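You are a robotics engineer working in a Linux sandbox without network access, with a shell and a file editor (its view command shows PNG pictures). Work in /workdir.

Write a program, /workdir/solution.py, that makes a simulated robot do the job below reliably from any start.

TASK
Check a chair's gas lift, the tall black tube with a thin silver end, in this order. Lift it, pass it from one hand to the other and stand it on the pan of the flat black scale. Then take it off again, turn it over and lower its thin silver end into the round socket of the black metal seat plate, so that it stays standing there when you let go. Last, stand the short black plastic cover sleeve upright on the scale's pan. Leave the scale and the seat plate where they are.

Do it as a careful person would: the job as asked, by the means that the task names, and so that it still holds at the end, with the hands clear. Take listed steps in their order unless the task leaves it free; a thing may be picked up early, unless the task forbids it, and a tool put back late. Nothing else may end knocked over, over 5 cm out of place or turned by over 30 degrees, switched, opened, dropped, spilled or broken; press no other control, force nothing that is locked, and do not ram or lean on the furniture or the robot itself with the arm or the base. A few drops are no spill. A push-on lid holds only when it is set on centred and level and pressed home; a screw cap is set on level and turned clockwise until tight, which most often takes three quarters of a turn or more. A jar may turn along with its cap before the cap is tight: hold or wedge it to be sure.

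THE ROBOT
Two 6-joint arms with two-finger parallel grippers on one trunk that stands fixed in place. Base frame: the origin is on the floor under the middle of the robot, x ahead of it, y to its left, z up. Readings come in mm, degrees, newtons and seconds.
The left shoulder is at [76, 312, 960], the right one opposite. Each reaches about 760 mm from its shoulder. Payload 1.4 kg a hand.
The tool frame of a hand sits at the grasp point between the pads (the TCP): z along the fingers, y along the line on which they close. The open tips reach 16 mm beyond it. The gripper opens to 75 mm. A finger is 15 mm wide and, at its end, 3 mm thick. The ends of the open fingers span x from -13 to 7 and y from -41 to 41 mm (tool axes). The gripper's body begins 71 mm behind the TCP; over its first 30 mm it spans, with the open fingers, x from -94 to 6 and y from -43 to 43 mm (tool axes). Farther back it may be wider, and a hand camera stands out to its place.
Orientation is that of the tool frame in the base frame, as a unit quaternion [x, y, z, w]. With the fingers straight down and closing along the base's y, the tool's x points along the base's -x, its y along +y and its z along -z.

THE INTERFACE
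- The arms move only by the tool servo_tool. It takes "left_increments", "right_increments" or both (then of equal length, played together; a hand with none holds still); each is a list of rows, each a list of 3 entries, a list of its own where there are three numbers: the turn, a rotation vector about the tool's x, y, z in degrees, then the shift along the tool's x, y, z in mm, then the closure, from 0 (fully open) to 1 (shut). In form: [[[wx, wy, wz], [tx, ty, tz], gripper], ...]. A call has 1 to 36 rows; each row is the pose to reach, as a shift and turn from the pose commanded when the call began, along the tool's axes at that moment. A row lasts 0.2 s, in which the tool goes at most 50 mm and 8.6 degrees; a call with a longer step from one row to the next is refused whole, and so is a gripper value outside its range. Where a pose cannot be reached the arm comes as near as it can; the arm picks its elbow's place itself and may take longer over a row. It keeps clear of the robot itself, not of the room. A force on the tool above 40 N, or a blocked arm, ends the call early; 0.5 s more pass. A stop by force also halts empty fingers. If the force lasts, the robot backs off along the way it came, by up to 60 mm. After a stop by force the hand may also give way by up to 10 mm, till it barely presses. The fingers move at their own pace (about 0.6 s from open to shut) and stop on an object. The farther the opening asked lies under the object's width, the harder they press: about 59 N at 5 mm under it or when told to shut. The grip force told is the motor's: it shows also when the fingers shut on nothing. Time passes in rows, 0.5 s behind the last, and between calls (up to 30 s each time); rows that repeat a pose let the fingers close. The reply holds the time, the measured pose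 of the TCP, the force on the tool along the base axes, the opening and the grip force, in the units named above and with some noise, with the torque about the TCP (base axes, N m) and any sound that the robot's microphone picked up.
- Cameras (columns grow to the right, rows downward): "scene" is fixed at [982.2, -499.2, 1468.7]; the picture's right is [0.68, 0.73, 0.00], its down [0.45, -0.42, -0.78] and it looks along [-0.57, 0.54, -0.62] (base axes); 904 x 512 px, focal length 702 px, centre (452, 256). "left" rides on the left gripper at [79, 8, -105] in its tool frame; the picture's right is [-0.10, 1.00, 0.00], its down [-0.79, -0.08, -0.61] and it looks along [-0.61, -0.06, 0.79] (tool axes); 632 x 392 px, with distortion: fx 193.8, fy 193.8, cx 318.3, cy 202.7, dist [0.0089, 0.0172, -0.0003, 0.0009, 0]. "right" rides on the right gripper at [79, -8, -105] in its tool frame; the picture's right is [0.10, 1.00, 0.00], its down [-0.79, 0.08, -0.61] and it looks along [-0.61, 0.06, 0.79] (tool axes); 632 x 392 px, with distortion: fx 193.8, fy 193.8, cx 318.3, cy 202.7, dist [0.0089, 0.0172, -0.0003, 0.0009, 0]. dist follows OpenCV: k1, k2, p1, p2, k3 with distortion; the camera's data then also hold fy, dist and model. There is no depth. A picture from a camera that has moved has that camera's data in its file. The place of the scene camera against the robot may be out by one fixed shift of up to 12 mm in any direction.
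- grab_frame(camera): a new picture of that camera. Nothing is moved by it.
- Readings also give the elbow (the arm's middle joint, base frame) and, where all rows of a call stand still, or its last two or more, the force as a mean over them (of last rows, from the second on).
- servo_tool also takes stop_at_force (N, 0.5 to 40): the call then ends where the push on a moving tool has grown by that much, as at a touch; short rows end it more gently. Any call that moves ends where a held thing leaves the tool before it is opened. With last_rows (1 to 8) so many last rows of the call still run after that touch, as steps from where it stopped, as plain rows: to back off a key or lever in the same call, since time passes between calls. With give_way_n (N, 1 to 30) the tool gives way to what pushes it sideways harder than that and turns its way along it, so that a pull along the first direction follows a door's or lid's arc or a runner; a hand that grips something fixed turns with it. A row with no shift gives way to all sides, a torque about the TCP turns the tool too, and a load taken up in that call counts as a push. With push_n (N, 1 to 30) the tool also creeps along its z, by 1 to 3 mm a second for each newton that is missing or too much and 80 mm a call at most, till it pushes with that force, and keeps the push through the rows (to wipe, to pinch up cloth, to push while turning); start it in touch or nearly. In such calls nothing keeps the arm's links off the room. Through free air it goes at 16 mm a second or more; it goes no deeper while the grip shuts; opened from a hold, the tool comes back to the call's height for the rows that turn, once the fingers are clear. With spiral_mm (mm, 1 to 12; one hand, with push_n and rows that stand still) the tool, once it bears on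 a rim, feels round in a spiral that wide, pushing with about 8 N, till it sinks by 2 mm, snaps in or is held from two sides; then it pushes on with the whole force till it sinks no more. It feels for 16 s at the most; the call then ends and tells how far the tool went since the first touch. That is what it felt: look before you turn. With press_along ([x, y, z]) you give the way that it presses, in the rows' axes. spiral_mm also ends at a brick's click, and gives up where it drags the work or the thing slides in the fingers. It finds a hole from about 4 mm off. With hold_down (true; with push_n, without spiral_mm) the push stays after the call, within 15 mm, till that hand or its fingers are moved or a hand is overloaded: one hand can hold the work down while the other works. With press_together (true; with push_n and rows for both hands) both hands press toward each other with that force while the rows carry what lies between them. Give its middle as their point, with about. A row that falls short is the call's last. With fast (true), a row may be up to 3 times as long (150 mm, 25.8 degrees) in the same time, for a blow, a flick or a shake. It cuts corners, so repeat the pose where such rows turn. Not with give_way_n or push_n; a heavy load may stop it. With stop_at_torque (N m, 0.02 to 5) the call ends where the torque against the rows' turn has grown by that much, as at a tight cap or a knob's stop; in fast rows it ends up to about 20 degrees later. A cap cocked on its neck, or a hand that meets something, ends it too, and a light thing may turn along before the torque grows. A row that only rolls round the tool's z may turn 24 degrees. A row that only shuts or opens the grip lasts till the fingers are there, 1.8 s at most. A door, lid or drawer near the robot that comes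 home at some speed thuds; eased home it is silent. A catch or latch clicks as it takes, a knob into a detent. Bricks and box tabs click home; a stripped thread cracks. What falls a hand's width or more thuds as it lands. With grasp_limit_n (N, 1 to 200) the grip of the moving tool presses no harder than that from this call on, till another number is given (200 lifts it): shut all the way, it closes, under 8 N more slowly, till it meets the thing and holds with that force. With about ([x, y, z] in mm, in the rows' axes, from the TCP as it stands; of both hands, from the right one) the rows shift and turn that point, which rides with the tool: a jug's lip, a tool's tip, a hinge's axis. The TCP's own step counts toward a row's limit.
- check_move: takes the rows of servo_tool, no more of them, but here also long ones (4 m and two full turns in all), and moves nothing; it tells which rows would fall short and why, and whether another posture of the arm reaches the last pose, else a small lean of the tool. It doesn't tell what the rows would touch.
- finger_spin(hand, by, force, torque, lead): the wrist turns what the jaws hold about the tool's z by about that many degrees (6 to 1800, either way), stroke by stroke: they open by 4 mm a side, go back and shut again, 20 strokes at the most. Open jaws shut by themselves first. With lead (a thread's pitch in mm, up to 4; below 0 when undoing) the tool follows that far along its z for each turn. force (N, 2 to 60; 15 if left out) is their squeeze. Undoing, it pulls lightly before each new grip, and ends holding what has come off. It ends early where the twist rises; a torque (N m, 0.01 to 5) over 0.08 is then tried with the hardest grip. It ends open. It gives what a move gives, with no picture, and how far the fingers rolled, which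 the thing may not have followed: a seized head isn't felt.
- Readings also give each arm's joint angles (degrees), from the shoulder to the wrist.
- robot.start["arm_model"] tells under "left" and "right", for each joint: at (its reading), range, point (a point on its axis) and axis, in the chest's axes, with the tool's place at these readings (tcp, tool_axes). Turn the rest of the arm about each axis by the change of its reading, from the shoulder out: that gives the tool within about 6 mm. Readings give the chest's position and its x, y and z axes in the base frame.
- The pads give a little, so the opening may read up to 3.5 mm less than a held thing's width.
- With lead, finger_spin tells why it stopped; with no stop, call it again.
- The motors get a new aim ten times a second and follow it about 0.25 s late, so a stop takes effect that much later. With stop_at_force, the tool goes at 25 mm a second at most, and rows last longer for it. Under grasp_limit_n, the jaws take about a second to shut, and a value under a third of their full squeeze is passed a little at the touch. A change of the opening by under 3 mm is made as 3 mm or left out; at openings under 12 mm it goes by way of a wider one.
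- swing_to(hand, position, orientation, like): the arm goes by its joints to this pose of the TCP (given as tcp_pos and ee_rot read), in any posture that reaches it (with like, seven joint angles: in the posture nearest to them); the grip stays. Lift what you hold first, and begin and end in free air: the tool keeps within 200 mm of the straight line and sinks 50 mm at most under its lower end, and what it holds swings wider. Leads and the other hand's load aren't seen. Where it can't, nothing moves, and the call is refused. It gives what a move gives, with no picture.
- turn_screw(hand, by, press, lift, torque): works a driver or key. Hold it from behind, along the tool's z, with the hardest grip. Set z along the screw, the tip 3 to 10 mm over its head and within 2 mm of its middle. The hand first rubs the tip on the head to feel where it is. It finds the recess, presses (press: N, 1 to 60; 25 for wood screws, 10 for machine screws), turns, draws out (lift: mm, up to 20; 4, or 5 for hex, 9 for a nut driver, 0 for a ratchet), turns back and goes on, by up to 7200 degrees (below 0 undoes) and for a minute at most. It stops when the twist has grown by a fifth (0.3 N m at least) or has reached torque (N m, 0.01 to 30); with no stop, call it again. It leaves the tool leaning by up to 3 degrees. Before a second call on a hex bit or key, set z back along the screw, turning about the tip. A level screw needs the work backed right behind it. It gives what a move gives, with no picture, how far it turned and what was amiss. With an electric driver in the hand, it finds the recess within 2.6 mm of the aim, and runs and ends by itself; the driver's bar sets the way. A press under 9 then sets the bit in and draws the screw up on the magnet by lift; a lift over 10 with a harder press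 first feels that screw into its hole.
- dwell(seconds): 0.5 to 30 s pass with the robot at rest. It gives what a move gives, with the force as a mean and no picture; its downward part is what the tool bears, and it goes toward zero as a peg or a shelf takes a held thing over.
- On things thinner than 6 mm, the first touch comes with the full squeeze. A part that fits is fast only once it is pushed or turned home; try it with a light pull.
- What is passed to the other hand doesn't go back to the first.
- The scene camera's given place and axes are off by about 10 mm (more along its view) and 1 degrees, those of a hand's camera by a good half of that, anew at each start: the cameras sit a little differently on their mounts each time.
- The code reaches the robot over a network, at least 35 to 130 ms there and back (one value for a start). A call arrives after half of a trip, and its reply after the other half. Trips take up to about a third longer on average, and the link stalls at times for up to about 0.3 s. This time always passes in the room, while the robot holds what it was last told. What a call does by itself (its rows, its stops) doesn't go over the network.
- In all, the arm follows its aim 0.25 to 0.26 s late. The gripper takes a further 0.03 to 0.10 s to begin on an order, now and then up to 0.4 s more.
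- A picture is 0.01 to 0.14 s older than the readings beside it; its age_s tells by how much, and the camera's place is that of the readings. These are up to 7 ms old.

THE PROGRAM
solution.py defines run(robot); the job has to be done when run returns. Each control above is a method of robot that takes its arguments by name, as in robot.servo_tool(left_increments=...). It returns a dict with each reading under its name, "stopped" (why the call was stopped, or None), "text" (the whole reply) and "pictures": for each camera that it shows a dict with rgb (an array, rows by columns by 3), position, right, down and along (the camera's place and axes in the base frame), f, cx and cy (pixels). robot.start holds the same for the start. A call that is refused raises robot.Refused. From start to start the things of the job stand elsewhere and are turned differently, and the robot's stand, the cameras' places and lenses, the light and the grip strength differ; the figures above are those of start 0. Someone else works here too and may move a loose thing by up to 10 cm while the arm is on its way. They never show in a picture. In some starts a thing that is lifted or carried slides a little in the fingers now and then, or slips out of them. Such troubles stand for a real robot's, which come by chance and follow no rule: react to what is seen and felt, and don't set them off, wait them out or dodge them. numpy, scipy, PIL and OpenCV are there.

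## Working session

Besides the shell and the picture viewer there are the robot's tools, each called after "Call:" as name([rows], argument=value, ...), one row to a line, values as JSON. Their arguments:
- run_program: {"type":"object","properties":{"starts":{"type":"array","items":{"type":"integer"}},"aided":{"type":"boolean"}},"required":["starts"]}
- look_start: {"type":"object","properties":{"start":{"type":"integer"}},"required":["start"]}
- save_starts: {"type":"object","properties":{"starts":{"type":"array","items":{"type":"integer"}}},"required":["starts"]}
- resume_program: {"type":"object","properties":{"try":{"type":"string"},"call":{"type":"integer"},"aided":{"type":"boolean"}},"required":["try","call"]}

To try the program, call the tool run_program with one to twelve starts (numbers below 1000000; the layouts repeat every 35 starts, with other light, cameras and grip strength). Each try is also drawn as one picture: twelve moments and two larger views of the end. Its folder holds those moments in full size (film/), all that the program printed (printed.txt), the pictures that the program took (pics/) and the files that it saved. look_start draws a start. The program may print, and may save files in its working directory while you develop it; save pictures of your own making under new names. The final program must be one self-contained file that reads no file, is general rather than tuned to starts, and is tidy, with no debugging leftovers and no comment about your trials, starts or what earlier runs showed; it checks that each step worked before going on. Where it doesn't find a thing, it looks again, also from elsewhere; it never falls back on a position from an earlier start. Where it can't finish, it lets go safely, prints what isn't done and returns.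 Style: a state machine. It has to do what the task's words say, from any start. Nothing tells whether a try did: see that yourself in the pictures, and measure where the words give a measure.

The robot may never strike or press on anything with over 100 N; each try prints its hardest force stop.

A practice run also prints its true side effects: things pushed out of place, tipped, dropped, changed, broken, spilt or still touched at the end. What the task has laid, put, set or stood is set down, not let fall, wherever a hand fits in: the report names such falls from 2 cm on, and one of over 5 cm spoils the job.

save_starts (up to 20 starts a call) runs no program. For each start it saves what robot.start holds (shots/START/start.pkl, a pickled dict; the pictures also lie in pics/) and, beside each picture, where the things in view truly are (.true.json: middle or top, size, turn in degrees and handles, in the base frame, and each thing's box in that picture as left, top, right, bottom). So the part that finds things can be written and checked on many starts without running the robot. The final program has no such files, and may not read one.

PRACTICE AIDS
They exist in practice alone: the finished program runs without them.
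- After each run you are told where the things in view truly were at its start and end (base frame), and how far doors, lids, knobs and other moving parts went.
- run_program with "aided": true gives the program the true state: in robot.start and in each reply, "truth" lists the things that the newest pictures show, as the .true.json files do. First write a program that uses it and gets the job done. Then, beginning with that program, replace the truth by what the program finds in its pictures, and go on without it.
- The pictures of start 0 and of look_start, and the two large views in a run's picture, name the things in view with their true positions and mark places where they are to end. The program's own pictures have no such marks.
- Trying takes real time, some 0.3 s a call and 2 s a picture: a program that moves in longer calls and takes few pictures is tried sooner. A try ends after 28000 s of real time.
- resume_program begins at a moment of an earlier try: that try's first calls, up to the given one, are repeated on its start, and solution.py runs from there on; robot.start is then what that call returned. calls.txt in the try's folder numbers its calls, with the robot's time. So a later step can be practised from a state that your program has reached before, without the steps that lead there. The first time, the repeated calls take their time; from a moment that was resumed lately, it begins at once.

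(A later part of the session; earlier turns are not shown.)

```bash
cd /workdir; cat src/e_world.py
```

```text
# ---------------------------------------------------------------- what stands where

AREA = (220, 988, -768, 640)
POLE = np.array([[0, 0, 860, 0, 0, 1600, 35.0]])
HALF_TURN, HEAD_DOWN = pose(rot([0, 0, 180])), pose(rot([180, 0, 0]))
NO_CAPSULES = np.zeros((0, 7))
PLAIN, LIKELY = 0.62, 0.45


def spun(place, spins):
    """A place turned about its own z axis by each of some angles."""
    S = np.tile(np.eye(4), np.shape(spins) + (1, 1))
    S[..., :3, :3] = turn_about(2, spins)
    return place @ S


def lying(shape, headings, slope=0.0):
    """Poses of a round thing on its side, with its balance point over the origin."""
    return spun(pose(None, shape.RADIUS * UP), headings) @ pose(rot([0, 90 + slope, 0])) @ pose(None, -shape.BALANCE * UP)


def other_way_round(shape, T):
    """The pose that looks most like T: a flat thing half turned, a round one end for end."""
    return T @ HALF_TURN if shape.slab is not None else T @ pose(None, 2 * shape.MIDDLE * UP) @ HEAD_DOWN


def upright(T):
    return bool(abs(T[2, 2]) > 0.9)


def levelled(shape, T):
    """The nearest pose in which a thing truly stands or lies, and the point that it is turned about."""
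    if upright(T):
        return turned(T, align(T[:3, 2], UP * np.sign(T[2, 2])), T[:3, 3]), T[:3, 3]
    middle = apply(T, shape.BALANCE * UP)
    return turned(T, align(T[:3, 2], T[:3, 2] * [1, 1, 0]), middle), middle


def along(T, heights):
    """Points on the axis of a thing at poses T."""
    return T[..., None, :3, 3] + np.asarray(heights, float)[:, None] * T[..., None, :3, 2]


def height_of(grip):
    """How far up its axis a thing is held."""
    return inverse(grip)[2, 3]


def slide_of(grip, mm):
    """A held thing may slide along the pads and swivel between them, but hardly anything else."""
    tight = min(mm, 4)
    return spread(mm, 0.12 * tight, 0.5 * mm, 0.08 * tight, 0.5 * mm, 0.1 * tight, about=-grip[:3, 3])


def unsure(body):
    return np.abs(body.root).max() > 3


def room_in(cells):
    """For a map of free cells, padded by one all round, the mm from each to the nearest that isn't free."""
    return 10 * cv2.distanceTransform(np.pad(cv2.medianBlur(cells.astype(np.uint8), 3), 1), cv2.DIST_L2, 5) - 5


def rods_of(sightings):
    return [Sighting(s.view, Node(np.eye(4), parent=s.body, shape=Rod()), s.others) for s in sightings]


def merit(sightings):
    """How much speaks for a pose: outline on edges counts for it, outline plainly off them against it."""
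    return support(sightings) @ [1, -0.5, 0.3]


class World:
    """The cameras and the things, kept up to date by fitting their outlines to pictures."""

    SHAPES = (Plate(), Scale(), Lift(), Cover())

    def __init__(self, robot, arms):
        self.robot, self.arms = robot, arms
        self.scene = Node(camera_pose(robot.start["pictures"]["scene"]), spread(10, 10, 10, 0.7, 0.7, 0.7))
        self.chest = Node(np.eye(4), shape=Chest())
        self.things, self.views, self.sightings, self.ruled_out, self.before = {}, {}, [], {}, None
        xs, ys = np.arange(AREA[0], AREA[1], 10), np.arange(AREA[2], AREA[3], 10)
        self.cells = grid_of(xs, ys, [TABLE])
        self.bare = np.zeros((len(ys), len(xs)), bool)
        self.bare_room = self.known_room = room_in(self.bare)

    def rest(self, shape, T, mm):
        """Note that a thing rests at about this pose."""
        self.things[type(shape)] = Node(T, self.play_of(shape, T, mm), shape=shape)
        return self.things[type(shape)]

    @contextmanager
    def supposing(self, body, T):
        """Plan as if a thing rested at another pose."""
        self.rest(body.shape, T, 1)
        try:
            yield
        finally:
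            self.things[type(body.shape)] = body

    def forget(self, body):
        """Note that a thing isn't where it was taken to be, and may have fallen."""
        del self.things[type(body.shape)]
        self.ruled_out.setdefault(body.shape, []).append(apply(body.world(), body.shape.BALANCE * UP))

    def missing(self):
        return [shape for shape in self.SHAPES if type(shape) not in self.things]

    def play_of(self, shape, T, mm):
        """The ways in which a thing that rests at T may be off."""
        if shape.slab is not None:
            return spread(mm, mm, 0, 0, 0, mm / 2.5)
        if upright(T):
            lean = 0.7 * mm * (T[2, 2] < 0)
            return spread(mm, mm, 0, lean, lean, 0, about=shape.LENGTH * T[:3, 2])
        propped = mm * self.propped(shape, T)
        return spread(mm, mm, propped, propped / 2, propped / 2, mm / 2, about=shape.BALANCE * T[:3, 2])

    def loosen(self, body, mm):
        """Allow that a thing, at rest or held, has moved by some mm since it was seen."""
        body.commit(self.play_of(body.shape, body.local(), mm) if body.parent is None else slide_of(body.local(), mm))

    def propped(self, shape, T):
        """Whether a fallen thing lies partly on a flat one."""
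        return self.off_flats(along(T, np.linspace(0, 1.7, 6) * shape.BALANCE)).min() < 0

    def bulk(self, but=None):
        return np.concatenate([NO_CAPSULES] + [moved_capsules(body.world(), body.shape.capsules)
                                               for body in self.things.values() if body is not but])

    def beside(self, kind, points):
        """How far points lie outside a flat thing's footprint."""
        if kind not in self.things:
            return np.full(len(points), np.inf)
        body = self.things[kind]
        return (np.abs(apply(inverse(body.world()), points)[:, :2]) - body.shape.slab[:2]).max(1)

    def off_flats(self, points):
        return np.minimum(self.beside(Scale, points), self.beside(Plate, points))

    def seat(self, tip_height=Plate.FLOOR_HEIGHT):
        """The lift's pose head down over the socket, with its tip at a height over the table."""
        return pose(None, apply(self.things[Plate].world(), Plate.SOCKET) + (tip_height + Lift.LENGTH) * UP) @ HEAD_DOWN

    def tip(self):
        """Where the lift's tip is, from the point of the table under the socket."""
        return apply(self.things[Lift].world(), Lift.LENGTH * UP) - apply(self.things[Plate].world(), Plate.SOCKET)

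    def in_socket(self):
        return self.things[Lift].parent is None and np.linalg.norm(self.tip() - Plate.FLOOR_HEIGHT * UP) < 8

    def on_pan(self, body):
        T = inverse(self.things[Scale].world()) @ body.world()
        inside = np.abs(T[:3, 3] - Scale.PAN) < np.r_[Scale.PAN_SIZE / 2 - body.shape.RADIUS + 3, 5]
        return body.parent is None and T[2, 2] > 0.9 and inside.all()

    # -- pictures

    def view(self, camera, picture=None):
        """A picture, new unless one is given, with what the robot itself hides of it."""
        picture = picture or self.robot.grab_frame(camera=camera)["pictures"][camera]
        blockers = [POLE]
        for arm in self.arms.values():
            capsules = arm.capsules(arm.q) + [0, 0, 0, 0, 0, 0, 5]
            blockers.append(capsules[arm.LINKS] if arm.name == camera else capsules)
        view = View(picture, self.scene if camera == "scene" else self.arms[camera].mount, np.concatenate(blockers))
        if camera != "scene":
            fingers, to_camera = Fingers(self.arms[camera].gap), inverse(view.node.local())
            for part in fingers.sides(fingers.BULK) + [fingers.BODY]:
                hull = cv2.convexHull(np.clip(view.pixels(apply(to_camera, part)), -2000, 2000).astype(np.int32))
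                cv2.fillConvexPoly(view.clear, hull, 0)
                cv2.polylines(view.clear, [hull], True, 0, 5)
        return view

    def register_scene(self):
        """Pin the scene camera to the robot's own beam."""
        self.views = {"scene": self.view("scene")}
        sightings = [Sighting(self.views["scene"], self.chest)]
        search(sightings, [self.scene])
        refine(sightings, [self.scene])
        self.scene.commit(spread(3, 3, 3, 0.2, 0.2, 0.2))

    def calibrate_mount(self, arm, pictures):
        """Find a camera on its mount from its open fingers; gives how well they fit."""
        fingers = Node(np.eye(4), parent=arm.hand, shape=Fingers(arm.gap))
        sightings = [Sighting(View(picture, arm.mount), fingers) for picture in pictures]
        arm.mount.reset(arm.nominal_mount, arm.mount.root)
        search(sightings, [arm.mount], ((4, 1.0), (2, 0.5), (2, 0.25), (2, 0.1)), 6000)
        refine(sightings, [arm.mount])
        arm.sample_view = self.view(arm.name, pictures[-1])
        return max(hits / count for hits, count, _ in (s.support() for s in sightings))

    def look(self, *cameras):
        """Take pictures and bring the hands and the things into line with them; gives what has been moved."""
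        for arm in self.arms.values():
            if arm.load is not None:
                self.loosen(arm.load, min(0.3 + np.abs(arm.q - arm.seen_at).max() / 3, 4))
            arm.before_looking()
        self.views = {camera: self.view(camera) for camera in ("scene",) + cameras}
        moved = self.follow_up([self.views["scene"]])
        self.fit()
        more = self.follow_up(list(self.views.values())) if cameras else []
        if self.reconsider() or more:
            self.fit()
        return moved + more

    def sightings_of(self, body, views=None):
        others = [b for b in self.things.values() if type(b.shape) is not type(body.shape)]
        return [Sighting(view, body, others) for view in views or self.views.values()]

    def with_rod(self, body, views=None):
        """The sightings of a thing; of a lift that doesn't stand on its foot, those of the rod too."""
        sightings = self.sightings_of(body, views)
        return sightings + rods_of(sightings) if isinstance(body.shape, Lift) and body.world()[2, 2] < 0.9 else sightings

    def fit(self):
        bodies = list(self.things.values())
        self.sightings = [s for body in bodies for s in self.with_rod(body)]
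        self.sightings = [s for s in self.sightings + self.sightings_of(self.chest, [self.views["scene"]]) if s.trace() > 6]
        loose = [body for body in bodies if body.parent is None and unsure(body)]
        for body in loose:
            search([s for s in self.sightings if s.body is body and s.view.node is self.scene], [body])
        unplaced = [arm.hand for arm in self.arms.values()]
        for arm in sorted(self.arms.values(), key=lambda a: a.load is not None):
            unplaced.remove(arm.hand)
            own = [s for s in self.sightings if (s.body.rides_on(arm.hand) or s.view.node.rides_on(arm.hand))
                   and not any(s.body.rides_on(hand) for hand in unplaced)]
            if own:
                anchors = [s for s in self.sightings if s.body in loose and s.view.node is self.scene]
                search(own + anchors, [arm.hand] + loose + [body for body in bodies if body is arm.load], WIDE_SEARCH, 5000)
        refine(self.sightings, [self.scene] + [arm.hand for arm in self.arms.values()] + bodies)
        self.scene.commit(spread(0.3, 0.3, 0.3, 0.02, 0.02, 0.02))
        for arm in self.arms.values():
            arm.after_looking()
        for body in bodies:
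            self.loosen(body, 0.4 if body.parent is None else 0.1)

    def shown(self, body, view):
        """The share of a thing's outline that a picture bears out; None where too little of it should show."""
        hits, count, lost = support(self.sightings_of(body, [view]))
        return hits / (count - 0.7 * lost) if count - 0.7 * lost > 25 else None

    def confirms(self, body, camera=None, share=0.55):
        """Whether one of the last pictures, or a camera's, clearly shows the thing where it is taken to be."""
        return any((self.shown(body, view) or 0) > share for name, view in self.views.items() if camera in (None, name))

    def follow_up(self, views):
        """Find again what none of the pictures shows in its place; gives what has been moved."""
        moved = []
        for body in list(self.things.values()):
            T, shape = body.world(), body.shape
            shares = {view: share for view in views if (share := self.shown(body, view)) is not None}
            astray = shares and max(shares.values()) < (0.35 if shape.slab is None else 0.65)
            if astray and body.parent is None and T[2, 2] > -0.9 and not unsure(body):
                places = [self.find(shape, view, apply(T, shape.BALANCE * UP), not upright(T))[1] for view in shares]
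                fit, place = max(((self.rating(Node(P, shape=shape), views), P) for P in places), key=lambda f: f[0])
                if fit > max(0.5, self.rating(body, views) + 0.2):
                    moved.append(self.rest(shape, place, 4).shape)
        return moved

    def other_grips(self, arm):
        """The ways in which a load may have slid in the fingers, each fitted to the pictures.

        Where the pictures or the opening speak against its grip, it may be held anywhere along its length."""
        body, grip = arm.load, arm.load.local()
        seeds, rivals = [grip], []
        if not (self.confirms(body, share=0.4) and body.shape.fills(arm.gap, height_of(grip))):
            plumb = arm.hand.world()[2, :3] * [1, 0, 1] * np.sign(body.world()[2, 2])
            hanging = turned(grip, align(grip[:3, 2], plumb), np.zeros(3))
            heights = [h for h in np.arange(10, body.shape.LENGTH, 22) if body.shape.fills(arm.gap, h)]
            seeds += [T @ pose(None, (height_of(T) - h) * UP) for T in (grip, hanging) for h in heights]
        for seed in seeds:
            rivals.append(Node(seed, slide_of(seed, 16), arm.hand, body.shape))
            search(self.sightings_of(rivals[-1]), rivals[-1:], WIDE_SEARCH)
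            refine(self.sightings_of(rivals[-1]), rivals[-1:])
        return rivals

    def reconsider(self):
        """Try whether a load has slid far in the fingers, or a flat thing lies the other way round."""
        contests = [(arm.load, self.other_grips(arm)) for arm in self.arms.values() if arm.load is not None]
        contests += [(body, [Node(other_way_round(body.shape, body.local()), shape=body.shape)])
                     for body in self.things.values() if body.shape.slab is not None]
        changed = False
        for body, rivals in contests:
            rival = max(rivals, key=lambda node: merit(self.sightings_of(node)))
            if merit(self.sightings_of(rival)) > merit(self.sightings_of(body)) + 8:
                body.reset(rival.local(), body.root if body.parent is None else slide_of(rival.local(), 2))
                changed = True
        return changed

    def swap_ends(self):
        """The tube of a lying or held lift looks alike both ways round; gives whether the rod shows at its other end."""
        body = self.things.get(Lift)
        if body is None or (body.parent is None and upright(body.world())):
            return False
        T = other_way_round(body.shape, body.local())
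        own, other = (merit(tube + rods_of(tube)) for tube in map(self.sightings_of, (body, Node(T, None, body.parent, body.shape))))
        swap = other > max(own, 0) + 12
        if swap:
            body.reset(T, self.play_of(body.shape, T, 3) if body.parent is None else slide_of(T, 3))
        return swap

    # -- searching

    def rating(self, body, views):
        """The share of an outline that lies on edges; less where little of it shows or it isn't black."""
        hits, count, _ = support(self.with_rod(body, views))
        dark = 1.0 if isinstance(body.shape, Scale) else min(1.0, 0.3 + max(blackness(view, body) for view in views))
        return hits / (count + 25) * dark

    def plausibility(self, shape, T):
        """A thing is likelier on the bare table, less likely in another, where it was ruled out or nothing changed."""
        middle, points = apply(T, shape.BALANCE * UP), apply(T, shape.black)
        marks = -0.12 * min(2, sum(np.linalg.norm(middle - spot) < 40 for spot in self.ruled_out.get(shape, [])))
        if shape.slab is None:
            others = self.bulk(self.things.get(type(shape)))
            marks -= 0.2 * (capsule_distance(moved_capsules(T, shape.capsules), others).min() < -18)
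            if self.before is not None:
                marks += np.where(self.elbow_room(points) > 0, 0.15, -0.12 * (self.off_flats(points) > 20)).mean()
                marks -= 0.5 * max(self.unchanged(points[points[:, 2] < TABLE + 80], others).mean() - 0.4, 0)
        return marks

    def unchanged(self, points, blockers):
        """Which points the scene camera shows no darker than it did before the work began."""
        now = self.views["scene"]
        seen = now.sees(points, blockers) & self.before.sees(points) & (self.off_flats(points) > 20)
        index = now.index(now.project(points))
        return seen & (now.grey[index] > 0.8 * self.before.grey[index])

    def ground(self, shape, spots):
        """The heights at which a thing could rest at spots; nan where another is in the way."""
        if shape.slab is not None:
            return np.where(self.beside(Plate if isinstance(shape, Scale) else Scale, spots) > 70, TABLE, np.nan)
        heights = TABLE + Scale.HEIGHT * (self.beside(Scale, spots) < 0)
        return np.where(self.beside(Plate, spots) > (10 if isinstance(shape, Cover) else -45), heights, np.nan)

    def find(self, shape, view, near=None, fallen=False):
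        """Search for a thing, all over or near a point; gives how well the best place fits, and its pose."""
        area = AREA if near is None else (near[0] - 128, near[0] + 127, near[1] - 128, near[1] + 127)
        two_ways, headings = shape.slab is not None or fallen, np.arange(0, 180, 8)
        rests = lying(shape, headings) if fallen else spun(np.eye(4), np.arange(0, 180 if two_ways else 1, 6))
        found = scan(view, shape, rests, area, lambda spots: self.ground(shape, spots))
        if fallen and isinstance(shape, Lift):
            rests = np.concatenate([lying(shape, headings, slope) for slope in (-6.5, 6.5)])
            found += scan(view, shape, rests, area, lambda spots: np.where(self.off_flats(spots) < 120, TABLE + 11, np.nan), 6)
        fits = [(0.0, np.eye(4))]
        for T in found:
            for start in (T, other_way_round(shape, T))[:1 + two_ways]:
                body = Node(start, np.c_[self.play_of(shape, start, 9), spread(0, 0, 3, 0, 0, 0)], shape=shape)
                sighting = self.sightings_of(body, [view])
                if fallen:
                    search(sighting, [body], tries=800)
                refine(sighting, [body], (6, 4, 2))
                place = raised(body.world(), -3 * body.z[-1])
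                if fallen and not self.propped(shape, place):
                    place, point = levelled(shape, place)
                    place = raised(place, TABLE + shape.RADIUS - point[2])
                fits.append((self.rating(body, [view]) + self.plausibility(shape, place), place))
        return max(fits, key=lambda fit: fit[0])

    def seek(self, shape, view):
        """Search a picture for a thing that may stand, lie or sit in the socket."""
        fits = [self.find(shape, view)]
        if isinstance(shape, Lift) and Plate in self.things:
            fits.append((self.rating(Node(self.seat(), shape=shape), [view]), self.seat()))
        if shape.slab is None and shape in self.ruled_out and max(fit for fit, _ in fits) < 0.75:
            fits.append(self.find(shape, view, fallen=True))
        return max(fits, key=lambda fit: fit[0])

    def adopt(self, shape, guesses):
        """Take a thing to be at one of some (fit, pose): of those that fit best, the one on which the pictures agree."""
        best = max(fit for fit, _ in guesses)
        bodies = [Node(T, self.play_of(shape, T, 6), shape=shape) for fit, T in guesses if fit > best - 0.1]
        for body in bodies:
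            refine(self.with_rod(body), [body], (6, 4, 2))
        self.rest(shape, max(bodies, key=lambda body: merit(self.with_rod(body))).mean, 10)

    # -- the table

    def map_table(self, view):
        """Note the cells that a picture shows to be bare table: those that look like most of it."""
        beside = self.off_flats(self.cells)
        seen = view.sees(self.cells, self.bulk() + [0, 0, 0, 0, 0, 0, 3]) & (beside > 0)
        seen &= apply(inverse(self.things[Scale].world()), self.cells)[:, 1] > -Scale.slab[1]
        near = seen & (beside < 150)
        if near.sum() > 80:
            colours = np.log(cv2.blur(view.rgb, (3, 3))[view.index(view.project(self.cells))] + 8.0)
            off = colours - np.median(colours[near], axis=0)
            bright = off.mean(1)
            alike = (np.abs(bright + 0.1) < 0.45) & (np.abs(off - bright[:, None]).max(1) < 0.08)
            self.bare |= (seen & alike).reshape(self.bare.shape)
            taken = (beside < 30) | (capsule_distance(np.c_[self.cells, self.cells, 0 * beside], self.bulk()) < 35)
            self.bare_room, self.known_room = room_in(self.bare), room_in(self.bare | taken.reshape(self.bare.shape))

    def remember_scene(self):
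        """Keep the scene camera's picture, without the things in it, as the background of later searches."""
        self.before = self.views["scene"]
        self.before.blockers = np.r_[self.before.blockers, self.bulk() + [0, 0, 0, 0, 0, 0, 6]]

    def elbow_room(self, points, clutter_only=False):
        """How far points lie from all that isn't known to be bare table, or only from what is wholly unknown."""
        room = self.known_room if clutter_only else self.bare_room
        index = np.rint((points[..., :2] - self.cells[0, :2]) / 10).astype(int) + 1
        index = np.clip(index, 0, np.array(room.shape[::-1]) - 1)
        return room[index[..., 1], index[..., 0]]
```

```bash
cd /workdir; cat src/f_plan.py src/g_hands.py
```

```text
# ---------------------------------------------------------------- choosing postures and ways

CLUTTER_HEIGHT, ENOUGH = 110.0, 15.0


def box_distance(capsules, T, low, high):
    """Distances from capsules to a box given in the frame T."""
    a, b = apply(inverse(T), capsules[..., :3]), apply(inverse(T), capsules[..., 3:6])
    points = a[..., None, :] + np.linspace(0, 1, 6)[:, None] * (b - a)[..., None, :]
    outside = np.maximum(low - points, points - high)
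    distance = np.linalg.norm(np.maximum(outside, 0), axis=-1) + np.minimum(outside.max(-1), 0)
    return distance.min(-1) - capsules[..., 6]


def rooms(world, arm, q, load=None, gap=None, skip=None, other_q=None):
    """For each capsule of an arm at postures: the room to what is flat, and to everything else."""
    moving = arm.capsules(q, gap, load)
    fixed = [POLE, arm.other.capsules(arm.other.q if other_q is None else other_q) + [0, 0, 0, 0, 0, 0, 6]]
    below = np.minimum(moving[..., 2], moving[..., 5]) - moving[..., 6] - TABLE
    for body in world.things.values():
        if body not in (arm.load, skip) and (load is None or body.shape is not load[0]):
            fixed.append(moved_capsules(body.world(), body.shape.capsules))
            if body.shape.slab is not None:
                below = np.minimum(below, box_distance(moving, body.world(), -body.shape.slab, body.shape.slab))
    room = capsule_distance(moving, np.concatenate(fixed))
    room[..., 2:] = np.minimum(room[..., 2:], box_distance(moving[..., 2:, :], np.eye(4), Chest.LOW, Chest.HIGH))
    ahead, behind = moving[..., arm.CAMERA:, None, :], moving[..., None, arm.LINKS, :]
    fold = segment_distance(ahead[..., :3], ahead[..., 3:6], behind[..., :3], behind[..., 3:6]) - ahead[..., 6] - behind[..., 6]
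    room[..., arm.CAMERA:] = np.minimum(room[..., arm.CAMERA:], fold.min(-1))
    return below, room


def clearance(world, arm, q):
    """The least room round an arm and its load at postures."""
    return np.minimum(*rooms(world, arm, q, arm.carried())).min(-1)


def headroom(world, arm, q):
    """How far an arm and its load stay from what may stand on the parts of the table that aren't known."""
    capsules = arm.capsules(q, load=arm.carried())[..., arm.LINKS.stop:, :]
    ends = capsules[..., :6].reshape(capsules.shape[:-1] + (2, 3))
    if Lift in world.things:
        room = np.maximum(ends[..., 2] - TABLE - CLUTTER_HEIGHT, world.elbow_room(ends, clutter_only=True))
    else:
        room = ends[..., 2] - TABLE - Lift.LENGTH
    return (room.min(-1) - capsules[..., 6]).min(-1)


def find_way(world, arm, goal):
    """Postures that lead to the goal with room to spare, or None; less room is asked near both ends."""
    def room_at(q):
        return np.stack([clearance(world, arm, q), headroom(world, arm, q)], -1)

    def clear(a, b):
        q = between(a, b)
        away = np.abs(q[:, None] - ends).max(-1)
        need = (end_room - 3 + away[..., None] * [0.8, 1.5]).min(1)
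        return (room_at(q) >= np.minimum(need, margins)).all()

    ends = np.array([arm.q, goal])
    end_room = room_at(ends)
    for margins in ((28, 10), (22, -np.inf), (12, -np.inf)):
        way = [goal] if clear(arm.q, goal) else detour(arm, goal, clear)
        if way:
            better = smoothed(world, arm, way) if len(way) > 1 or arm.load is not None else way
            return better if all(map(clear, [arm.q] + better, better)) else way
    return None


def smoothed(world, arm, way, sweeps=20):
    """Bend a way so that it is short, keeps well clear of things and carries a load low."""
    def toll(a, b):
        q = np.linspace(a, b, 7)[1::2]
        rates = 200 + 8 * np.maximum(60 - clearance(world, arm, q), 0) + 5 * np.maximum(30 - headroom(world, arm, q), 0)
        rates += 60 * np.maximum(8 - ease_of(arm, q, arm.carried()), 0)
        if arm.load is not None:
            rates += along(arm.pose_at(q) @ arm.load.local(), [arm.load.shape.BALANCE])[..., 0, 2] - TABLE
        length = np.linalg.norm(b - a, axis=-1)
        return rates.mean(0) * length * (1 + length / 250)

    random = np.random.default_rng(1)
    knots = np.concatenate([[arm.q]] + [between(a, b, 22.0)[1:] for a, b in zip([arm.q] + way, way)])
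    for width in np.linspace(7, 1.5, sweeps):
        for k in range(1, len(knots) - 1):
            pull = (knots[k - 1] + knots[k + 1]) / 2 - knots[k]
            tries = knots[k] + random.uniform(0, 1, (14, 1)) * pull + random.normal(size=(14, 6)) * width
            tries[0] = knots[k]
            knots[k] = tries[(toll(knots[k - 1] + 0 * tries, tries) + toll(tries, knots[k + 1])).argmin()]
    return list(knots[1:])


def detour(arm, goal, clear, turns=700):
    """Grow trees of postures from both ends until they meet, and cut the way's corners."""
    random, start = np.random.default_rng(1), arm.q
    trees = [[[start]], [[goal]]]
    for turn in range(turns):
        grown, facing = trees[turn % 2], trees[1 - turn % 2]
        aim = start + random.uniform() * (goal - start) + random.normal(size=6) * min(8 + turn / 10, 50)
        aim = np.clip(aim, arm.kin.low + 8, arm.kin.high - 8)
        branch = min(grown, key=lambda b: np.abs(b[-1] - aim).sum())
        aim = branch[-1] + (aim - branch[-1]) * min(1, random.uniform(8, 30) / np.abs(aim - branch[-1]).max())
        if ease_of(arm, aim, arm.carried()) < 4 or not clear(branch[-1], aim):
            continue
        grown.append(branch + [aim])
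        other = min(facing, key=lambda b: np.abs(b[-1] - aim).sum())
        if clear(aim, other[-1]):
            way = grown[-1] + other[::-1] if turn % 2 == 0 else other + grown[-1][::-1]
            kept = [0]
            while kept[-1] < len(way) - 1:
                last = kept[-1]
                kept.append(next(k for k in range(len(way) - 1, last, -1) if k == last + 1 or clear(way[last], way[k])))
            return [way[k] for k in kept[1:]]
    return None


def grip_of(height, dip, depth=0.0, flipped=False):
    """The pose in the tool frame of an upright round thing, taken with dipped fingers.

    The grasp point is at a height and a depth beyond the thing's axis; flipped gives the grip
    that has dipped fingers when the thing is upside down."""
    R = (HEAD_DOWN[:3, :3] if flipped else np.eye(3)) @ tool_axes(0.0, dip)
    return inverse(pose(R, [depth, 0, height]))


def raised(T, mm):
    T = np.array(T)
    T[..., 2, 3] += mm
    return T


def backed(T, mm):
    return T @ pose(None, [0, 0, -mm])


def ease_of(arm, q, load=None):
    """The degrees left to a joint limit, a straight elbow or a wrist that lines up two joints."""
    slack = np.minimum(arm.kin.slack(q), arm.kin.slack(q + arm.sag(q, load)))
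    return np.min([slack, 78 - np.abs(q[..., 4]), (arm.kin.bend(q + arm.error[:6]) - 9.5) / 2.5], axis=0)


def ease(arm, T, load=None):
    """How easy tool poses are; below zero they are out of reach."""
    q, short = arm.posture_for(T)
    return np.minimum(ease_of(arm, q, load) - short / 2, ENOUGH)


def rate(world, arm, stages, cost=0.0, most=1200, **situation):
    """Score ways of doing something; each stage is (tool poses, load), with one pose for each way.

    A way gets marks up to ENOUGH for its ease, its room over what is flat and its room elsewhere,
    and each has to be above zero. Its score is what the marks lack, plus its cost, below zero.
    The fingers, the camera and the load need less room, and the load may rest on what is flat."""
    marks = np.zeros((3, len(stages[0][0])))
    marks[0] = np.min([ease(arm, T, load) for T, load in stages], axis=0)
    order = np.argsort(np.where(marks[0] > 0, cost - marks[0], np.inf))[:most]
    marks[1:, order] = ENOUGH
    for T, load in stages:
        below, room = rooms(world, arm, arm.posture_for(T[order])[0], load, **situation)
        below[:, np.r_[arm.FINGERS, arm.CAMERA - 1, arm.CAMERA]] *= 4
        below[:, arm.LOAD] += 100
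        room[:, arm.FINGERS] *= 1.5
        room[:, arm.LOAD] *= 2
        marks[1:, order] = np.minimum(marks[1:, order], np.min([below, room], axis=-1) / 2)
    return np.where((marks > 0).all(0), (marks - ENOUGH).sum(0) - cost, -np.inf)


def strain(arm, T):
    """A cost that favours straight wrists and short moves, and shuns postures in which the arm was held up."""
    q = arm.posture_for(T)[0]
    sore = sum(np.exp(-(np.abs(q - spot).max(-1) / 15) ** 2) for spot in arm.sore_spots)
    return 0.03 * np.abs(q[..., 4]) + 0.01 * np.abs(q - arm.q).max(-1) + 6 * sore


def lookout(world, arm, points, other_q):
    """A posture from which an arm's camera sees points well, across the scene camera's line of sight."""
    random, count, middle = np.random.default_rng(1), 8000, points.mean(0)
    heading, dip = random.uniform(-180, 180, count), random.uniform(12, 70, count)
    sight, distance = tool_axes(heading, dip)[..., 2], random.uniform(200, 600, count)
    T = np.tile(np.eye(4), (count, 1, 1))
    T[:, :3, :3] = tool_axes(heading + random.uniform(-40, 40, count), dip + random.uniform(5, 40, count))
    eyes = middle - distance[:, None] * sight
    T[:, :3, 3] = eyes - T[:, :3, :3] @ arm.mount.local()[:3, 3]
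    easy = ease(arm, T) > 8
    T, eyes, heading, distance = T[easy], eyes[easy], heading[easy], distance[easy]
    q = arm.posture_for(T)[0]
    other = arm.other.capsules(other_q, load=arm.other.carried())
    below, room = rooms(world, arm, q, other_q=other_q)
    room = np.min([below - 20, room, capsule_distance(arm.capsules(q), other) - 25], axis=(0, 2))
    local = np.einsum("nji,nkj->nki", (T @ arm.mount.local())[:, :3, :3], points - eyes[:, None])
    seen = arm.sample_view.clear[arm.sample_view.index(arm.sample_view.pixels(local))] > 0
    blockers = np.r_[other[:arm.CAMERA], world.bulk(arm.other.load)]
    blockers = blockers[(segment_distance(points[:, None], points[:, None], blockers[:, :3], blockers[:, 3:6]) > blockers[:, 6]).all(0)]
    gaps = segment_distance(eyes[:, None, None], points[None, :, None], blockers[:, :3], blockers[:, 3:6]) - blockers[:, 6]
    score = (seen & (gaps.min(-1) > 8)).mean(1) ** 2 / (distance + 150) * (room > 32) * (headroom(world, arm, q) > 12)
    score *= 0.25 + np.abs(np.sin(np.radians(heading) - np.arctan2(*(middle - world.scene.world()[:3, 3])[1::-1])))
    return q[(score * (1 - np.abs(q - arm.q).max(-1) / 900)).argmax()] if score.any() else None


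# ---------------------------------------------------------------- taking and putting

SPINS, LEANS = np.arange(-180, 180, 3.0), np.array([0, -6, 6, -12, 12.0])
STANDOFF, HOVER, OPEN = 70.0, 50.0, 75.0


def spins_for(T):
    """The turns about a thing's own axis from which a hand may come."""
    if upright(T):
        return SPINS
    down = T[:3, :3].T @ -UP
    return np.degrees(np.arctan2(down[1], down[0])) + np.r_[LEANS, -20, 20, -28, 28, -37, 37, -46, 46]


def opening_for(body, grip):
    """The fingers come wide open, except to the rod of a lying lift, where the table is in their way."""
    thin = body.shape.radius_at(height_of(grip)) == Lift.ROD
    return 44.0 if thin and not upright(body.world()) else OPEN


class Hands:
    """The skills that the job is made of."""

    PARKED = np.array([42, -15, 0, 85, 0, 0.0])

    def __init__(self, robot):
        self.robot = robot
        self.left, self.right = Arm(robot, "left"), Arm(robot, "right")
        self.left.other, self.right.other = self.right, self.left
        self.arms = (self.left, self.right)
        self.world = World(robot, {arm.name: arm for arm in self.arms})

    def mirrored(self, arm, q):
        """A posture of the left arm, for either."""
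        return np.array(q, float) * ([1] * 6 if arm is self.left else [-1, 1, 1, 1, -1, -1])

    def go(self, arm, q):
        """Move to a posture by a clear way, more gently with a load; an idle arm makes room if need be."""
        if np.abs(q - arm.q).max() < 1.5:
            return
        way = find_way(self.world, arm, q)
        if way is None and arm.other.load is None:
            aside = find_way(self.world, arm.other, self.mirrored(arm.other, self.PARKED))
            if aside is not None:
                arm.other.follow(aside)
                way = find_way(self.world, arm, q)
        if way is None:
            raise Trouble(f"the {arm.name} arm finds no clear way")
        arm.follow(way, *((32.0, 6.0) if arm.load is None else (24.0, 4.5)))

    def park(self, arm):
        self.go(arm, self.mirrored(arm, self.PARKED))

    def draw_back(self, arm):
        """Take a hand, with what it holds, straight away from what it is close to."""
        here = arm.hand.world()
        moves = [raised(here, HOVER), raised(backed(here, HOVER / 2), HOVER / 2)]
        for T in [backed(here, STANDOFF), backed(here, HOVER)] * (arm.load is None) + moves:
            room = clearance(self.world, arm, np.array([arm.q, arm.posture_for(T)[0]]))
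            if ease(arm, T, arm.carried()) > -3 and room[1] > min(room[0] - 3, 5):
                return arm.line(T)

    # -- looking

    def look(self, *arms):
        """Look with the scene camera and those of some arms; things that have gone astray are trouble."""
        for arm in self.arms:
            if arm.load is not None and not arm.holds():
                raise Trouble(f"the {arm.load.shape.name} has left the fingers")
        moved = self.world.look(*(arm.name for arm in arms))
        if moved:
            raise Trouble(f"the {moved[0].name} has been moved")
        if self.world.swap_ends():
            raise Trouble("the gas lift points the other way")

    def sight(self, body, arm, *watchers):
        """Look, and look again with an open mind, until an arm's camera bears out where a thing is."""
        for doubt, share in ((0, 0.58), (2.5, 0.52), (4, 0.45)):
            if doubt:
                arm.loosen(doubt)
                self.world.loosen(body, 4 * doubt)
            self.look(arm, *watchers)
            blind = self.world.shown(body, self.world.views[arm.name]) is None
            if self.world.confirms(body, None if blind or body.parent is not None else arm.name, share):
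                return
        if body.parent is None:
            self.world.forget(body)
        raise Trouble(f"the {body.shape.name} isn't seen where it should be")

    def watch(self, arm, points, other_q):
        """Bring an arm's camera to where it sees points, out of the way of a posture of the other arm."""
        q = lookout(self.world, arm, points, other_q)
        if q is not None:
            self.go(arm, q)

    # -- taking

    def rate_hold(self, arm, places, shape, grip, cost):
        """Score taking a thing with a grip, and lifting it, were it at each of some places."""
        T, body = places @ inverse(grip), self.world.things[type(shape)]
        stages = [(T, None), (backed(T, STANDOFF), None), (raised(T, HOVER), (shape, grip))]
        return rate(self.world, arm, stages, cost + strain(arm, T), gap=opening_for(body, grip), skip=body,
                    other_q=self.mirrored(arm.other, self.PARKED))

    def hold_for(self, arm, body, grips):
        """The best way for an arm to take a thing with one of some (grip, cost): score, grip, spin."""
        best, spins = (-np.inf, None, None), spins_for(body.world())
        for grip, cost in sorted(grips, key=lambda g: g[1]):
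            if -cost > best[0]:
                score = self.rate_hold(arm, spun(body.world(), spins), body.shape, grip, cost)
                best = max(best, (score.max(), grip, spins[score.argmax()]), key=lambda hold: hold[0])
        return best

    def close_on(self, arm, body, grip, spin):
        """Come up to a thing in steps, correcting by sight, and close the fingers on it."""
        def wish():
            return spun(body.world(), spin) @ inverse(grip)

        def goal(back):
            return arm.pose_at(arm.posture_for(backed(wish(), back))[0])

        def come_to(back, lead=0.0):
            T = goal(back)
            arm.line(shifted(T, lead), free=back > 0)
            miss = (arm.hand.world() - T)[:3, 3]
            if np.linalg.norm(miss) > 20:
                arm.sore_spots.append(arm.q)
                raise Trouble(f"the {arm.name} hand is held up")
            self.sight(body, arm, *watchers)
            if ease(arm, wish()) < -1:
                raise Trouble(f"the {body.shape.name} needs another grip")
            return miss

        watchers = [arm.other] * (body.parent is not None)
        if opening_for(body, grip) < OPEN:
            arm.grip(1 - opening_for(body, grip) / OPEN)
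        above = raised(goal(STANDOFF), HOVER)
        if not watchers and gap_between(arm.hand.world(), above)[0] > 100 and ease(arm, above) > 2:
            if clearance(self.world, arm, arm.posture_for(above)[0]) > 25:
                self.go(arm, arm.posture_for(above)[0])
                self.look(arm)
        self.go(arm, arm.posture_for(goal(STANDOFF))[0])
        self.sight(body, arm, *watchers)
        come_to(32.0)
        lead = np.zeros(3)
        for tolerance in (3.5, 4.5, 6.0, 9.0):
            lead = np.clip(lead - 0.6 * come_to(0.0, lead), -5, 5)
            if gap_between(arm.hand.world(), goal(0.0))[0] < tolerance:
                break
            arm.line(goal(28.0))
        else:
            arm.sore_spots.append(arm.q)
            raise Trouble(f"the {arm.name} hand doesn't come to rest at the {body.shape.name}")
        arm.grip(1.0, grasp_limit_n=body.shape.SQUEEZE)
        if not body.shape.fills(arm.gap, height_of(grip)):
            if body.parent is None and not arm.holds():
                self.world.forget(body)
            raise Trouble(f"the {arm.name} fingers didn't close on the {body.shape.name}")
        grip = inverse(arm.hand.world()) @ body.world()
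        grip = turned(grip, align(grip[:3, 2], grip[:3, 2] * [1, 0, 1]), apply(grip, height_of(grip) * UP))
        grip[1, 3] = 0
        body.parent, arm.load = arm.hand, body
        body.reset(grip, slide_of(grip, 2.0))

    def take(self, arm, body, grip, spin):
        self.park(arm.other)
        self.close_on(arm, body, grip, spin)
        play({arm: arm.shift_load(1.0)})
        arm.line(raised(arm.hand.world(), HOVER))
        self.sight(body, arm)

    # -- putting

    def place_for(self, arm, places, cost):
        """The best of some places for what an arm holds."""
        T, load = places @ inverse(arm.load.local()), arm.carried()
        stages = [(T, load), (raised(T, HOVER), load), (backed(T, STANDOFF), None)]
        score = rate(self.world, arm, stages, cost + strain(arm, T), gap=OPEN)
        if not np.isfinite(score).any():
            raise Trouble(f"the {arm.name} arm has no place for the {arm.load.shape.name}")
        return places[score.argmax()]

    def put(self, arm, place):
        """Set what an arm holds down at a place, let go and draw back; gives the thing at rest."""
        body = arm.load
        self.go(arm, arm.posture_for(raised(place @ inverse(body.local()), HOVER))[0])
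        self.sight(body, arm)
        arm.line(raised(place @ inverse(body.local()), 14))
        self.look(arm)
        return self.set_down(arm, place)

    def set_down(self, arm, place):
        """The end of putting, from just over the place."""
        body = arm.load
        self.touch_down(arm, place)
        height = levelled(body.shape, place)[1][2]
        arm.hand.measured(levelled(body.shape, body.world())[1], height, 1.5)
        arm.after_looking()
        self.look(arm)
        T, point = levelled(body.shape, body.world())
        if gap_between(T, body.world())[1] > 3:
            arm.line(T @ inverse(body.local()), 6.0, free=False)
        return self.let_go(arm, raised(T, height - point[2]), 5)

    def touch_down(self, arm, place, depths=(9, 18, 28, 40)):
        """Lower a load onto a place until something bears it, and leave its weight to that."""
        body = arm.load
        for depth in depths:
            T = raised(place @ inverse(body.local()), -depth)
            arm.line(T, 7.0, free=False)
            if arm.hand.world()[2, 3] > T[2, 3] + 5:
                reached = shifted(place, levelled(body.shape, body.world())[1] - levelled(body.shape, place)[1])
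                return play({arm: arm.shift_load(0.0, raised(reached @ inverse(body.local()), -1.5))})
        raise Trouble(f"nothing bears the {body.shape.name}")

    def let_go(self, arm, T, mm):
        """Open the fingers on a thing that rests within some mm of T, draw back and see that it stays."""
        shape, arm.load = arm.load.shape, None
        body = self.world.rest(shape, T, mm)
        arm.grip(0.0)
        arm.loosen(0.8)
        arm.line(backed(arm.hand.world(), STANDOFF))
        self.sight(body, arm)
        return body
```

```bash
cd /workdir; sed -n 1,260p src/h_job.py
```

```text
# ---------------------------------------------------------------- the job

# Grips, each with a cost. ROD_UP and ROD_DOWN take the tube so that the hand is at ease with that end up or down.
BY_THE_ROD = [(grip_of(235, dip, 6), cost) for dip, cost in ((40, 0), (28, 4), (52, 4))]
ROD_UP = [(grip_of(128, dip, depth), (dip - 18) / 3 - (depth + 2) / 2) for dip in (18, 30) for depth in (-2, -9)]
ROD_DOWN = [(grip_of(112, dip, depth, True), abs(dip - 18) / 4 - (depth + 2) / 2) for dip in (18, 11, 27) for depth in (-2, -9)]
ROUND_THE_COVER = [(grip_of(height, dip, depth), (45 - dip) / 10 + (3 - depth) / 4 + max(-14 - depth, 0) ** 2 / 12)
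                   for height, dip in ((34, 45), (40, 34), (51, 26), (60, 21), (64.5, 18.5))
                   for depth in (3, -4, -10, -15, -19, -23, -26, -28)]
FALLEN_COVER = [(grip_of(height, dip, depth, flipped), 9 - dip / 12 - depth / 4)
                for height in (18, 46) for flipped in (False, True)
                for dip, depth in ((0, -2), (0, -12), (-20, -6), (-40, -2), (-40, -12), (-55, -8), (-64, -15))]
BY_AN_END = [(grip_of(height, dip, -11, flipped), abs(dip) / 15) for height in (230, 265, 35)
             for dip in (0, 25, -25, 50, -50) for flipped in (False, True)]
SURE_HOLD = -20.0


class Job(Hands):
    """A state machine: each state is a method that gives the next one.

    Most of them return to decide, which goes by how things stand, so the work is taken up again
    at the right step after any trouble."""

    AGAINST_THE_ROOM = ([0, -10, -20, 15, 0, 0], [40, -10, -15, 25, 0, 0], [20, -5, -10, 40, 0, 0])
    OVER_THE_TABLE = ([-12, 8, -10, 85, 0, 0], [24, 12, -12, 85, 0, 0], [0, 30, -38, 85, 0, 0], [55, 0, -10, 85, 0, 0])
    MOST_STEPS, MOST_TROUBLES, MOST_FETCHES, INSERTIONS_PER_GRIP = 120, 18, 8, 4

    def __init__(self, robot):
        super().__init__(robot)
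        self.mishaps = (Trouble, robot.Refused, ArithmeticError, LookupError, ValueError)
        self.passed = self.weighed = self.seated = self.covered = False
        self.fetches = self.insertions = 0

    @property
    def lift(self):
        return self.world.things[Lift]

    @property
    def cover(self):
        return self.world.things[Cover]

    @property
    def holder(self):
        return next((arm for arm in self.arms if arm.load is not None), None)

    def run(self):
        state, troubles = self.survey, 0
        for _ in range(self.MOST_STEPS):
            try:
                state = state()
            except self.mishaps as trouble:
                print(f"Trouble in {state.__name__}: {trouble}")
                state, troubles = self.recover, troubles + 1
            if state is None:
                return print("The gas lift is weighed and stands in the socket; the cover sleeve stands on the scale.")
            if troubles > self.MOST_TROUBLES:
                break
        self.give_up()

    def decide(self):
        world, arm = self.world, self.holder
        if world.missing():
            return self.search
        if not world.bare.any():
            return self.chart
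        self.seated = self.weighed and world.in_socket()
        self.covered = self.covered and self.seated and world.on_pan(self.cover)
        if arm is None:
            return self.inspect if self.covered else self.take_cover if self.seated else self.take_lift
        if arm.load is self.cover:
            return self.stand_cover
        rod_down, height = arm.load.local()[0, 2] > 0, height_of(arm.load.local())
        if rod_down:
            return self.fetch_cover if self.weighed else self.lay_down
        if not self.passed:
            return self.pass_over if arm is self.left and height > Lift.TUBE else self.stand_aside
        return self.lay_down if self.weighed and abs(height - Lift.BALANCE) < 35 else self.weigh

    # -- finding things

    def survey(self):
        """Calibrate the cameras and find the things in the scene camera's picture."""
        world = self.world
        world.register_scene()
        for shape in world.missing():
            fit, T = world.find(shape, world.views["scene"])
            if fit > PLAIN:
                world.rest(shape, T, 6)
        self.look()
        for arm in self.arms:
            pictures, postures = [self.robot.start["pictures"][arm.name]], list(self.AGAINST_THE_ROOM)
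            while world.calibrate_mount(arm, pictures) < 0.88 and postures:
                self.go(arm, self.mirrored(arm, postures.pop()))
                pictures.append(self.robot.grab_frame(camera=arm.name)["pictures"][arm.name])
        self.look(*self.arms)
        return self.decide

    def search(self):
        """Look for what is missing with all cameras, from here and then from elsewhere."""
        world = self.world
        guesses = {shape: [] for shape in world.missing()}
        for arm, q in [(None, None)] + [(arm, q) for q in self.OVER_THE_TABLE for arm in self.arms]:
            if arm is not None and arm.load is None:
                self.park(arm.other)
                self.go(arm, self.mirrored(arm, q))
            self.look(*self.arms)
            for shape in world.missing():
                guesses[shape] += [guess for view in world.views.values() if (guess := world.seek(shape, view))[0] > LIKELY]
                if any(fit > PLAIN for fit, _ in guesses[shape]):
                    world.adopt(shape, guesses[shape])
            if not world.missing():
                break
        for shape in world.missing():
            if not guesses[shape]:
                raise Trouble(f"the {shape.name} isn't to be found")
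            world.adopt(shape, guesses[shape])
        self.look(*self.arms)
        return self.decide

    def chart(self):
        """Map the bare table, where the lift can be laid down for a new grip."""
        self.world.remember_scene()
        for q in self.OVER_THE_TABLE[:2]:
            for view in self.world.views.values():
                self.world.map_table(view)
            self.go(self.right, self.mirrored(self.right, q))
            self.look(self.right)
        self.world.map_table(self.world.views["right"])
        return self.decide

    # -- the gas lift

    def grips_for_the_socket(self):
        """ROD_DOWN, with the costs raised by how hard each grip makes it to reach the socket."""
        seat = spun(self.world.seat(), SPINS)
        return [(grip, cost + ENOUGH - ease(self.right, seat @ inverse(grip), (self.lift.shape, grip)).max())
                for grip, cost in ROD_DOWN]

    def take_lift(self):
        left, right, stands = self.left, self.right, upright(self.lift.world())
        if self.passed:
            ways = [(right, self.grips_for_the_socket())] * (self.weighed and not stands)
            ways += [(right, ROD_UP), (right, ROD_DOWN), (left, ROD_UP), (left, ROD_DOWN)]
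        else:
            ways = [(left, BY_THE_ROD)] * stands + [(left, ROD_UP), (right, ROD_UP), (left, ROD_DOWN), (right, ROD_DOWN)]
        for arm, grips in ways:
            _, grip, spin = self.hold_for(arm, self.lift, grips)
            if grip is not None:
                if arm is left:
                    self.passed = self.weighed = False
                self.take(arm, self.lift, grip, spin)
                return self.decide
        return self.drag_lift

    def drag_lift(self):
        """The lift has rolled where it can't be lifted, so pinch one of its ends and drag it to a better place."""
        world, lift = self.world, self.lift
        holds = [(arm, *self.hold_for(arm, lift, BY_AN_END)) for arm in self.arms]
        arm, _, grip, spin = max(holds, key=lambda hold: hold[1])
        if grip is None or upright(lift.world()):
            world.forget(lift)
            raise Trouble("no hand reaches the gas lift")
        end = self.drag_goal(arm, spun(lift.world(), spin), grip)
        self.park(arm.other)
        self.close_on(arm, lift, grip, spin)
        play({arm: arm.shift_load(0.4)})
        arm.line(end @ inverse(grip), 8.0, free=False)
        play({arm: arm.shift_load(0.0)})
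        self.let_go(arm, end, 15)
        return self.decide

    def drag_goal(self, arm, start, grip):
        """A pose to which the lying lift can be dragged without pushing anything, and where it is easy to take."""
        world, shape, heights = self.world, self.lift.shape, np.linspace(15, Lift.LENGTH - 15, 6)
        pinch = apply(start, height_of(grip) * UP)
        ways = turn_about(2, np.arange(-120, 121, 15)) @ unit((arm.kin.foot - pinch) * [1, 1, 0])
        moves = [(mm * way, turn) for mm in range(50, 260, 40) for way in ways for turn in range(-75, 76, 25)]
        sweep = np.array([[shifted(turned(start, rot(share * turn * UP), pinch), share * shift) for shift, turn in moves]
                          for share in (0.2, 0.45, 0.7, 1)])
        points = along(sweep, heights)
        beside = world.off_flats(points.reshape(-1, 3)).reshape(points.shape[:-1])
        clear = (beside > np.minimum(world.off_flats(along(start, heights)) - 2, 32)).all((0, 2))
        easy = np.max([ease(hand, spun(sweep[-1], spin) @ inverse(grips[0][0])) for hand in self.arms
                       for grips in (ROD_UP, ROD_DOWN) for spin in spins_for(start)[:3]], axis=0)
        cost = np.maximum(70 - world.elbow_room(points[-1]).min(-1), 0) / 5 - np.minimum(easy, 10) / 2
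        cost += [np.linalg.norm(shift) / 40 + abs(turn) / 25 for shift, turn in moves]
        T = sweep @ inverse(grip)
        stages = [(stage, (shape, grip)) for stage in T] + [(backed(T[-1], STANDOFF), None)]
        score = rate(world, arm, stages, np.where(clear, cost, np.inf), gap=opening_for(self.lift, grip), skip=self.lift,
                     other_q=self.mirrored(arm.other, self.PARKED))
        if not np.isfinite(score).any():
            raise Trouble("there is no room to drag the gas lift")
        return sweep[-1, score.argmax()]

    def pan_places(self, shape, spins):
        """Places on the pan, and a cost that grows toward its edge."""
        spots = grid_of(*[np.linspace(-1, 1, 9) * (half - shape.RADIUS - 8) for half in Scale.PAN_SIZE / 2], [0])
        places = [spun(pose(None, apply(self.world.things[Scale].world(), Scale.PAN + spot)), spins) for spot in spots]
        return np.concatenate(places), np.repeat(np.linalg.norm(spots, axis=1) / 5, len(spins))

    def pass_over(self):
        """The left hand holds the lift by its rod low over or near the scale, and the right one takes the tube."""
        world, giver, taker, lift, grip = self.world, self.left, self.right, self.lift, ROD_UP[0][0]

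        def take_over(place, giver_q):
            T = spun(place, SPINS) @ inverse(grip)
            cost = strain(taker, T) - ease(taker, raised(T, -60), (lift.shape, grip))
            return rate(world, taker, [(T, None), (backed(T, STANDOFF), None)], cost, gap=OPEN, skip=lift, other_q=giver_q)

        self.park(taker)
        places, cost = self.pan_places(lift.shape, SPINS[::2])
        score = rate(world, taker, [(places @ inverse(grip), (lift.shape, grip))], cost, skip=lift, other_q=self.PARKED)
        spot, options = places[score.argmax(), :3, 3], []
        for rise, nearer in ((65, 0), (105, 0), (65, 50), (85, 110)):
            place = pose(None, spot + rise * UP + nearer * unit((giver.kin.foot - spot) * [1, 1, 0]))
            T = spun(place, SPINS[::3]) @ inverse(lift.local())
            cost = strain(giver, T) + rise / 10 + nearer / 12
            given = rate(world, giver, [(T, giver.carried()), (backed(T, STANDOFF), None)], cost)
            options += [(easy + take_over(place, q).max(), q) for easy, q in zip(given, giver.posture_for(T)[0]) if easy > -np.inf]
        best, q = max(options, key=lambda option: option[0], default=(-np.inf, None))
        if best == -np.inf:
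            raise Trouble("the hands find no place to meet")
        self.go(giver, q)
        self.sight(lift, giver)
        self.close_on(taker, lift, grip, SPINS[take_over(lift.world(), giver.q).argmax()])
        giver.load = None
        play({giver: giver.shift_load(0.0), taker: taker.shift_load(1.0)})
        giver.grip(0.0)
        self.passed = True
        giver.line(backed(giver.hand.world(), STANDOFF))
        self.sight(lift, taker, giver)
        return self.decide

    def weigh(self):
        self.park(self.left)
        lift = self.put(self.right, self.place_for(self.right, *self.pan_places(self.lift.shape, SPINS)))
        self.right.wait(8)
        self.weighed = self.weighed or self.world.on_pan(lift)
        return self.decide

    def free_place(self, arm, stand, taker, grip):
        """A place on the bare table for what an arm holds, where an arm can take it with another grip."""
        world, shape = self.world, arm.load.shape
        spots = world.cells[world.elbow_room(world.cells) > 30][::7 if stand else 2]
        places = np.tile(spun(np.eye(4), SPINS[::3]) if stand else lying(shape, np.arange(0, 360, 7.5)), (len(spots), 1, 1, 1))
        places[..., :3, 3] += spots[:, None]
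        room = world.elbow_room(along(places, shape.BALANCE * np.array([0.1, 0.6, 1.1, 1.55, 2.35])))
        bulk_room = room[..., :4].min(-1)
        cost = np.maximum(100 - bulk_room, 0) / 8 + np.maximum(40 - room[..., 4], 0) / 15
        cost -= 2.0 * world.views["scene"].frames(places[..., :3, 3])
        if stand:
            cost = cost - ease(taker, places @ inverse(grip), (shape, grip)).max(1, keepdims=True)
            return self.place_for(arm, places.reshape(-1, 4, 4), cost.ravel())
        places, cost, fingers = places[bulk_room > 30], cost[bulk_room > 30], arm.load.local()[2, :3]
        spin = -np.degrees(np.arctan2(fingers[1], fingers[0]))
        laid = np.max([ease(arm, spun(places, spin + lean) @ inverse(arm.load.local()), arm.carried()) for lean in LEANS[:3]], axis=0)
        taken = np.max([self.rate_hold(taker, spun(places, lean), shape, grip, cost - laid + abs(lean) / 3)
                        for lean in LEANS[:3]], axis=0)
```

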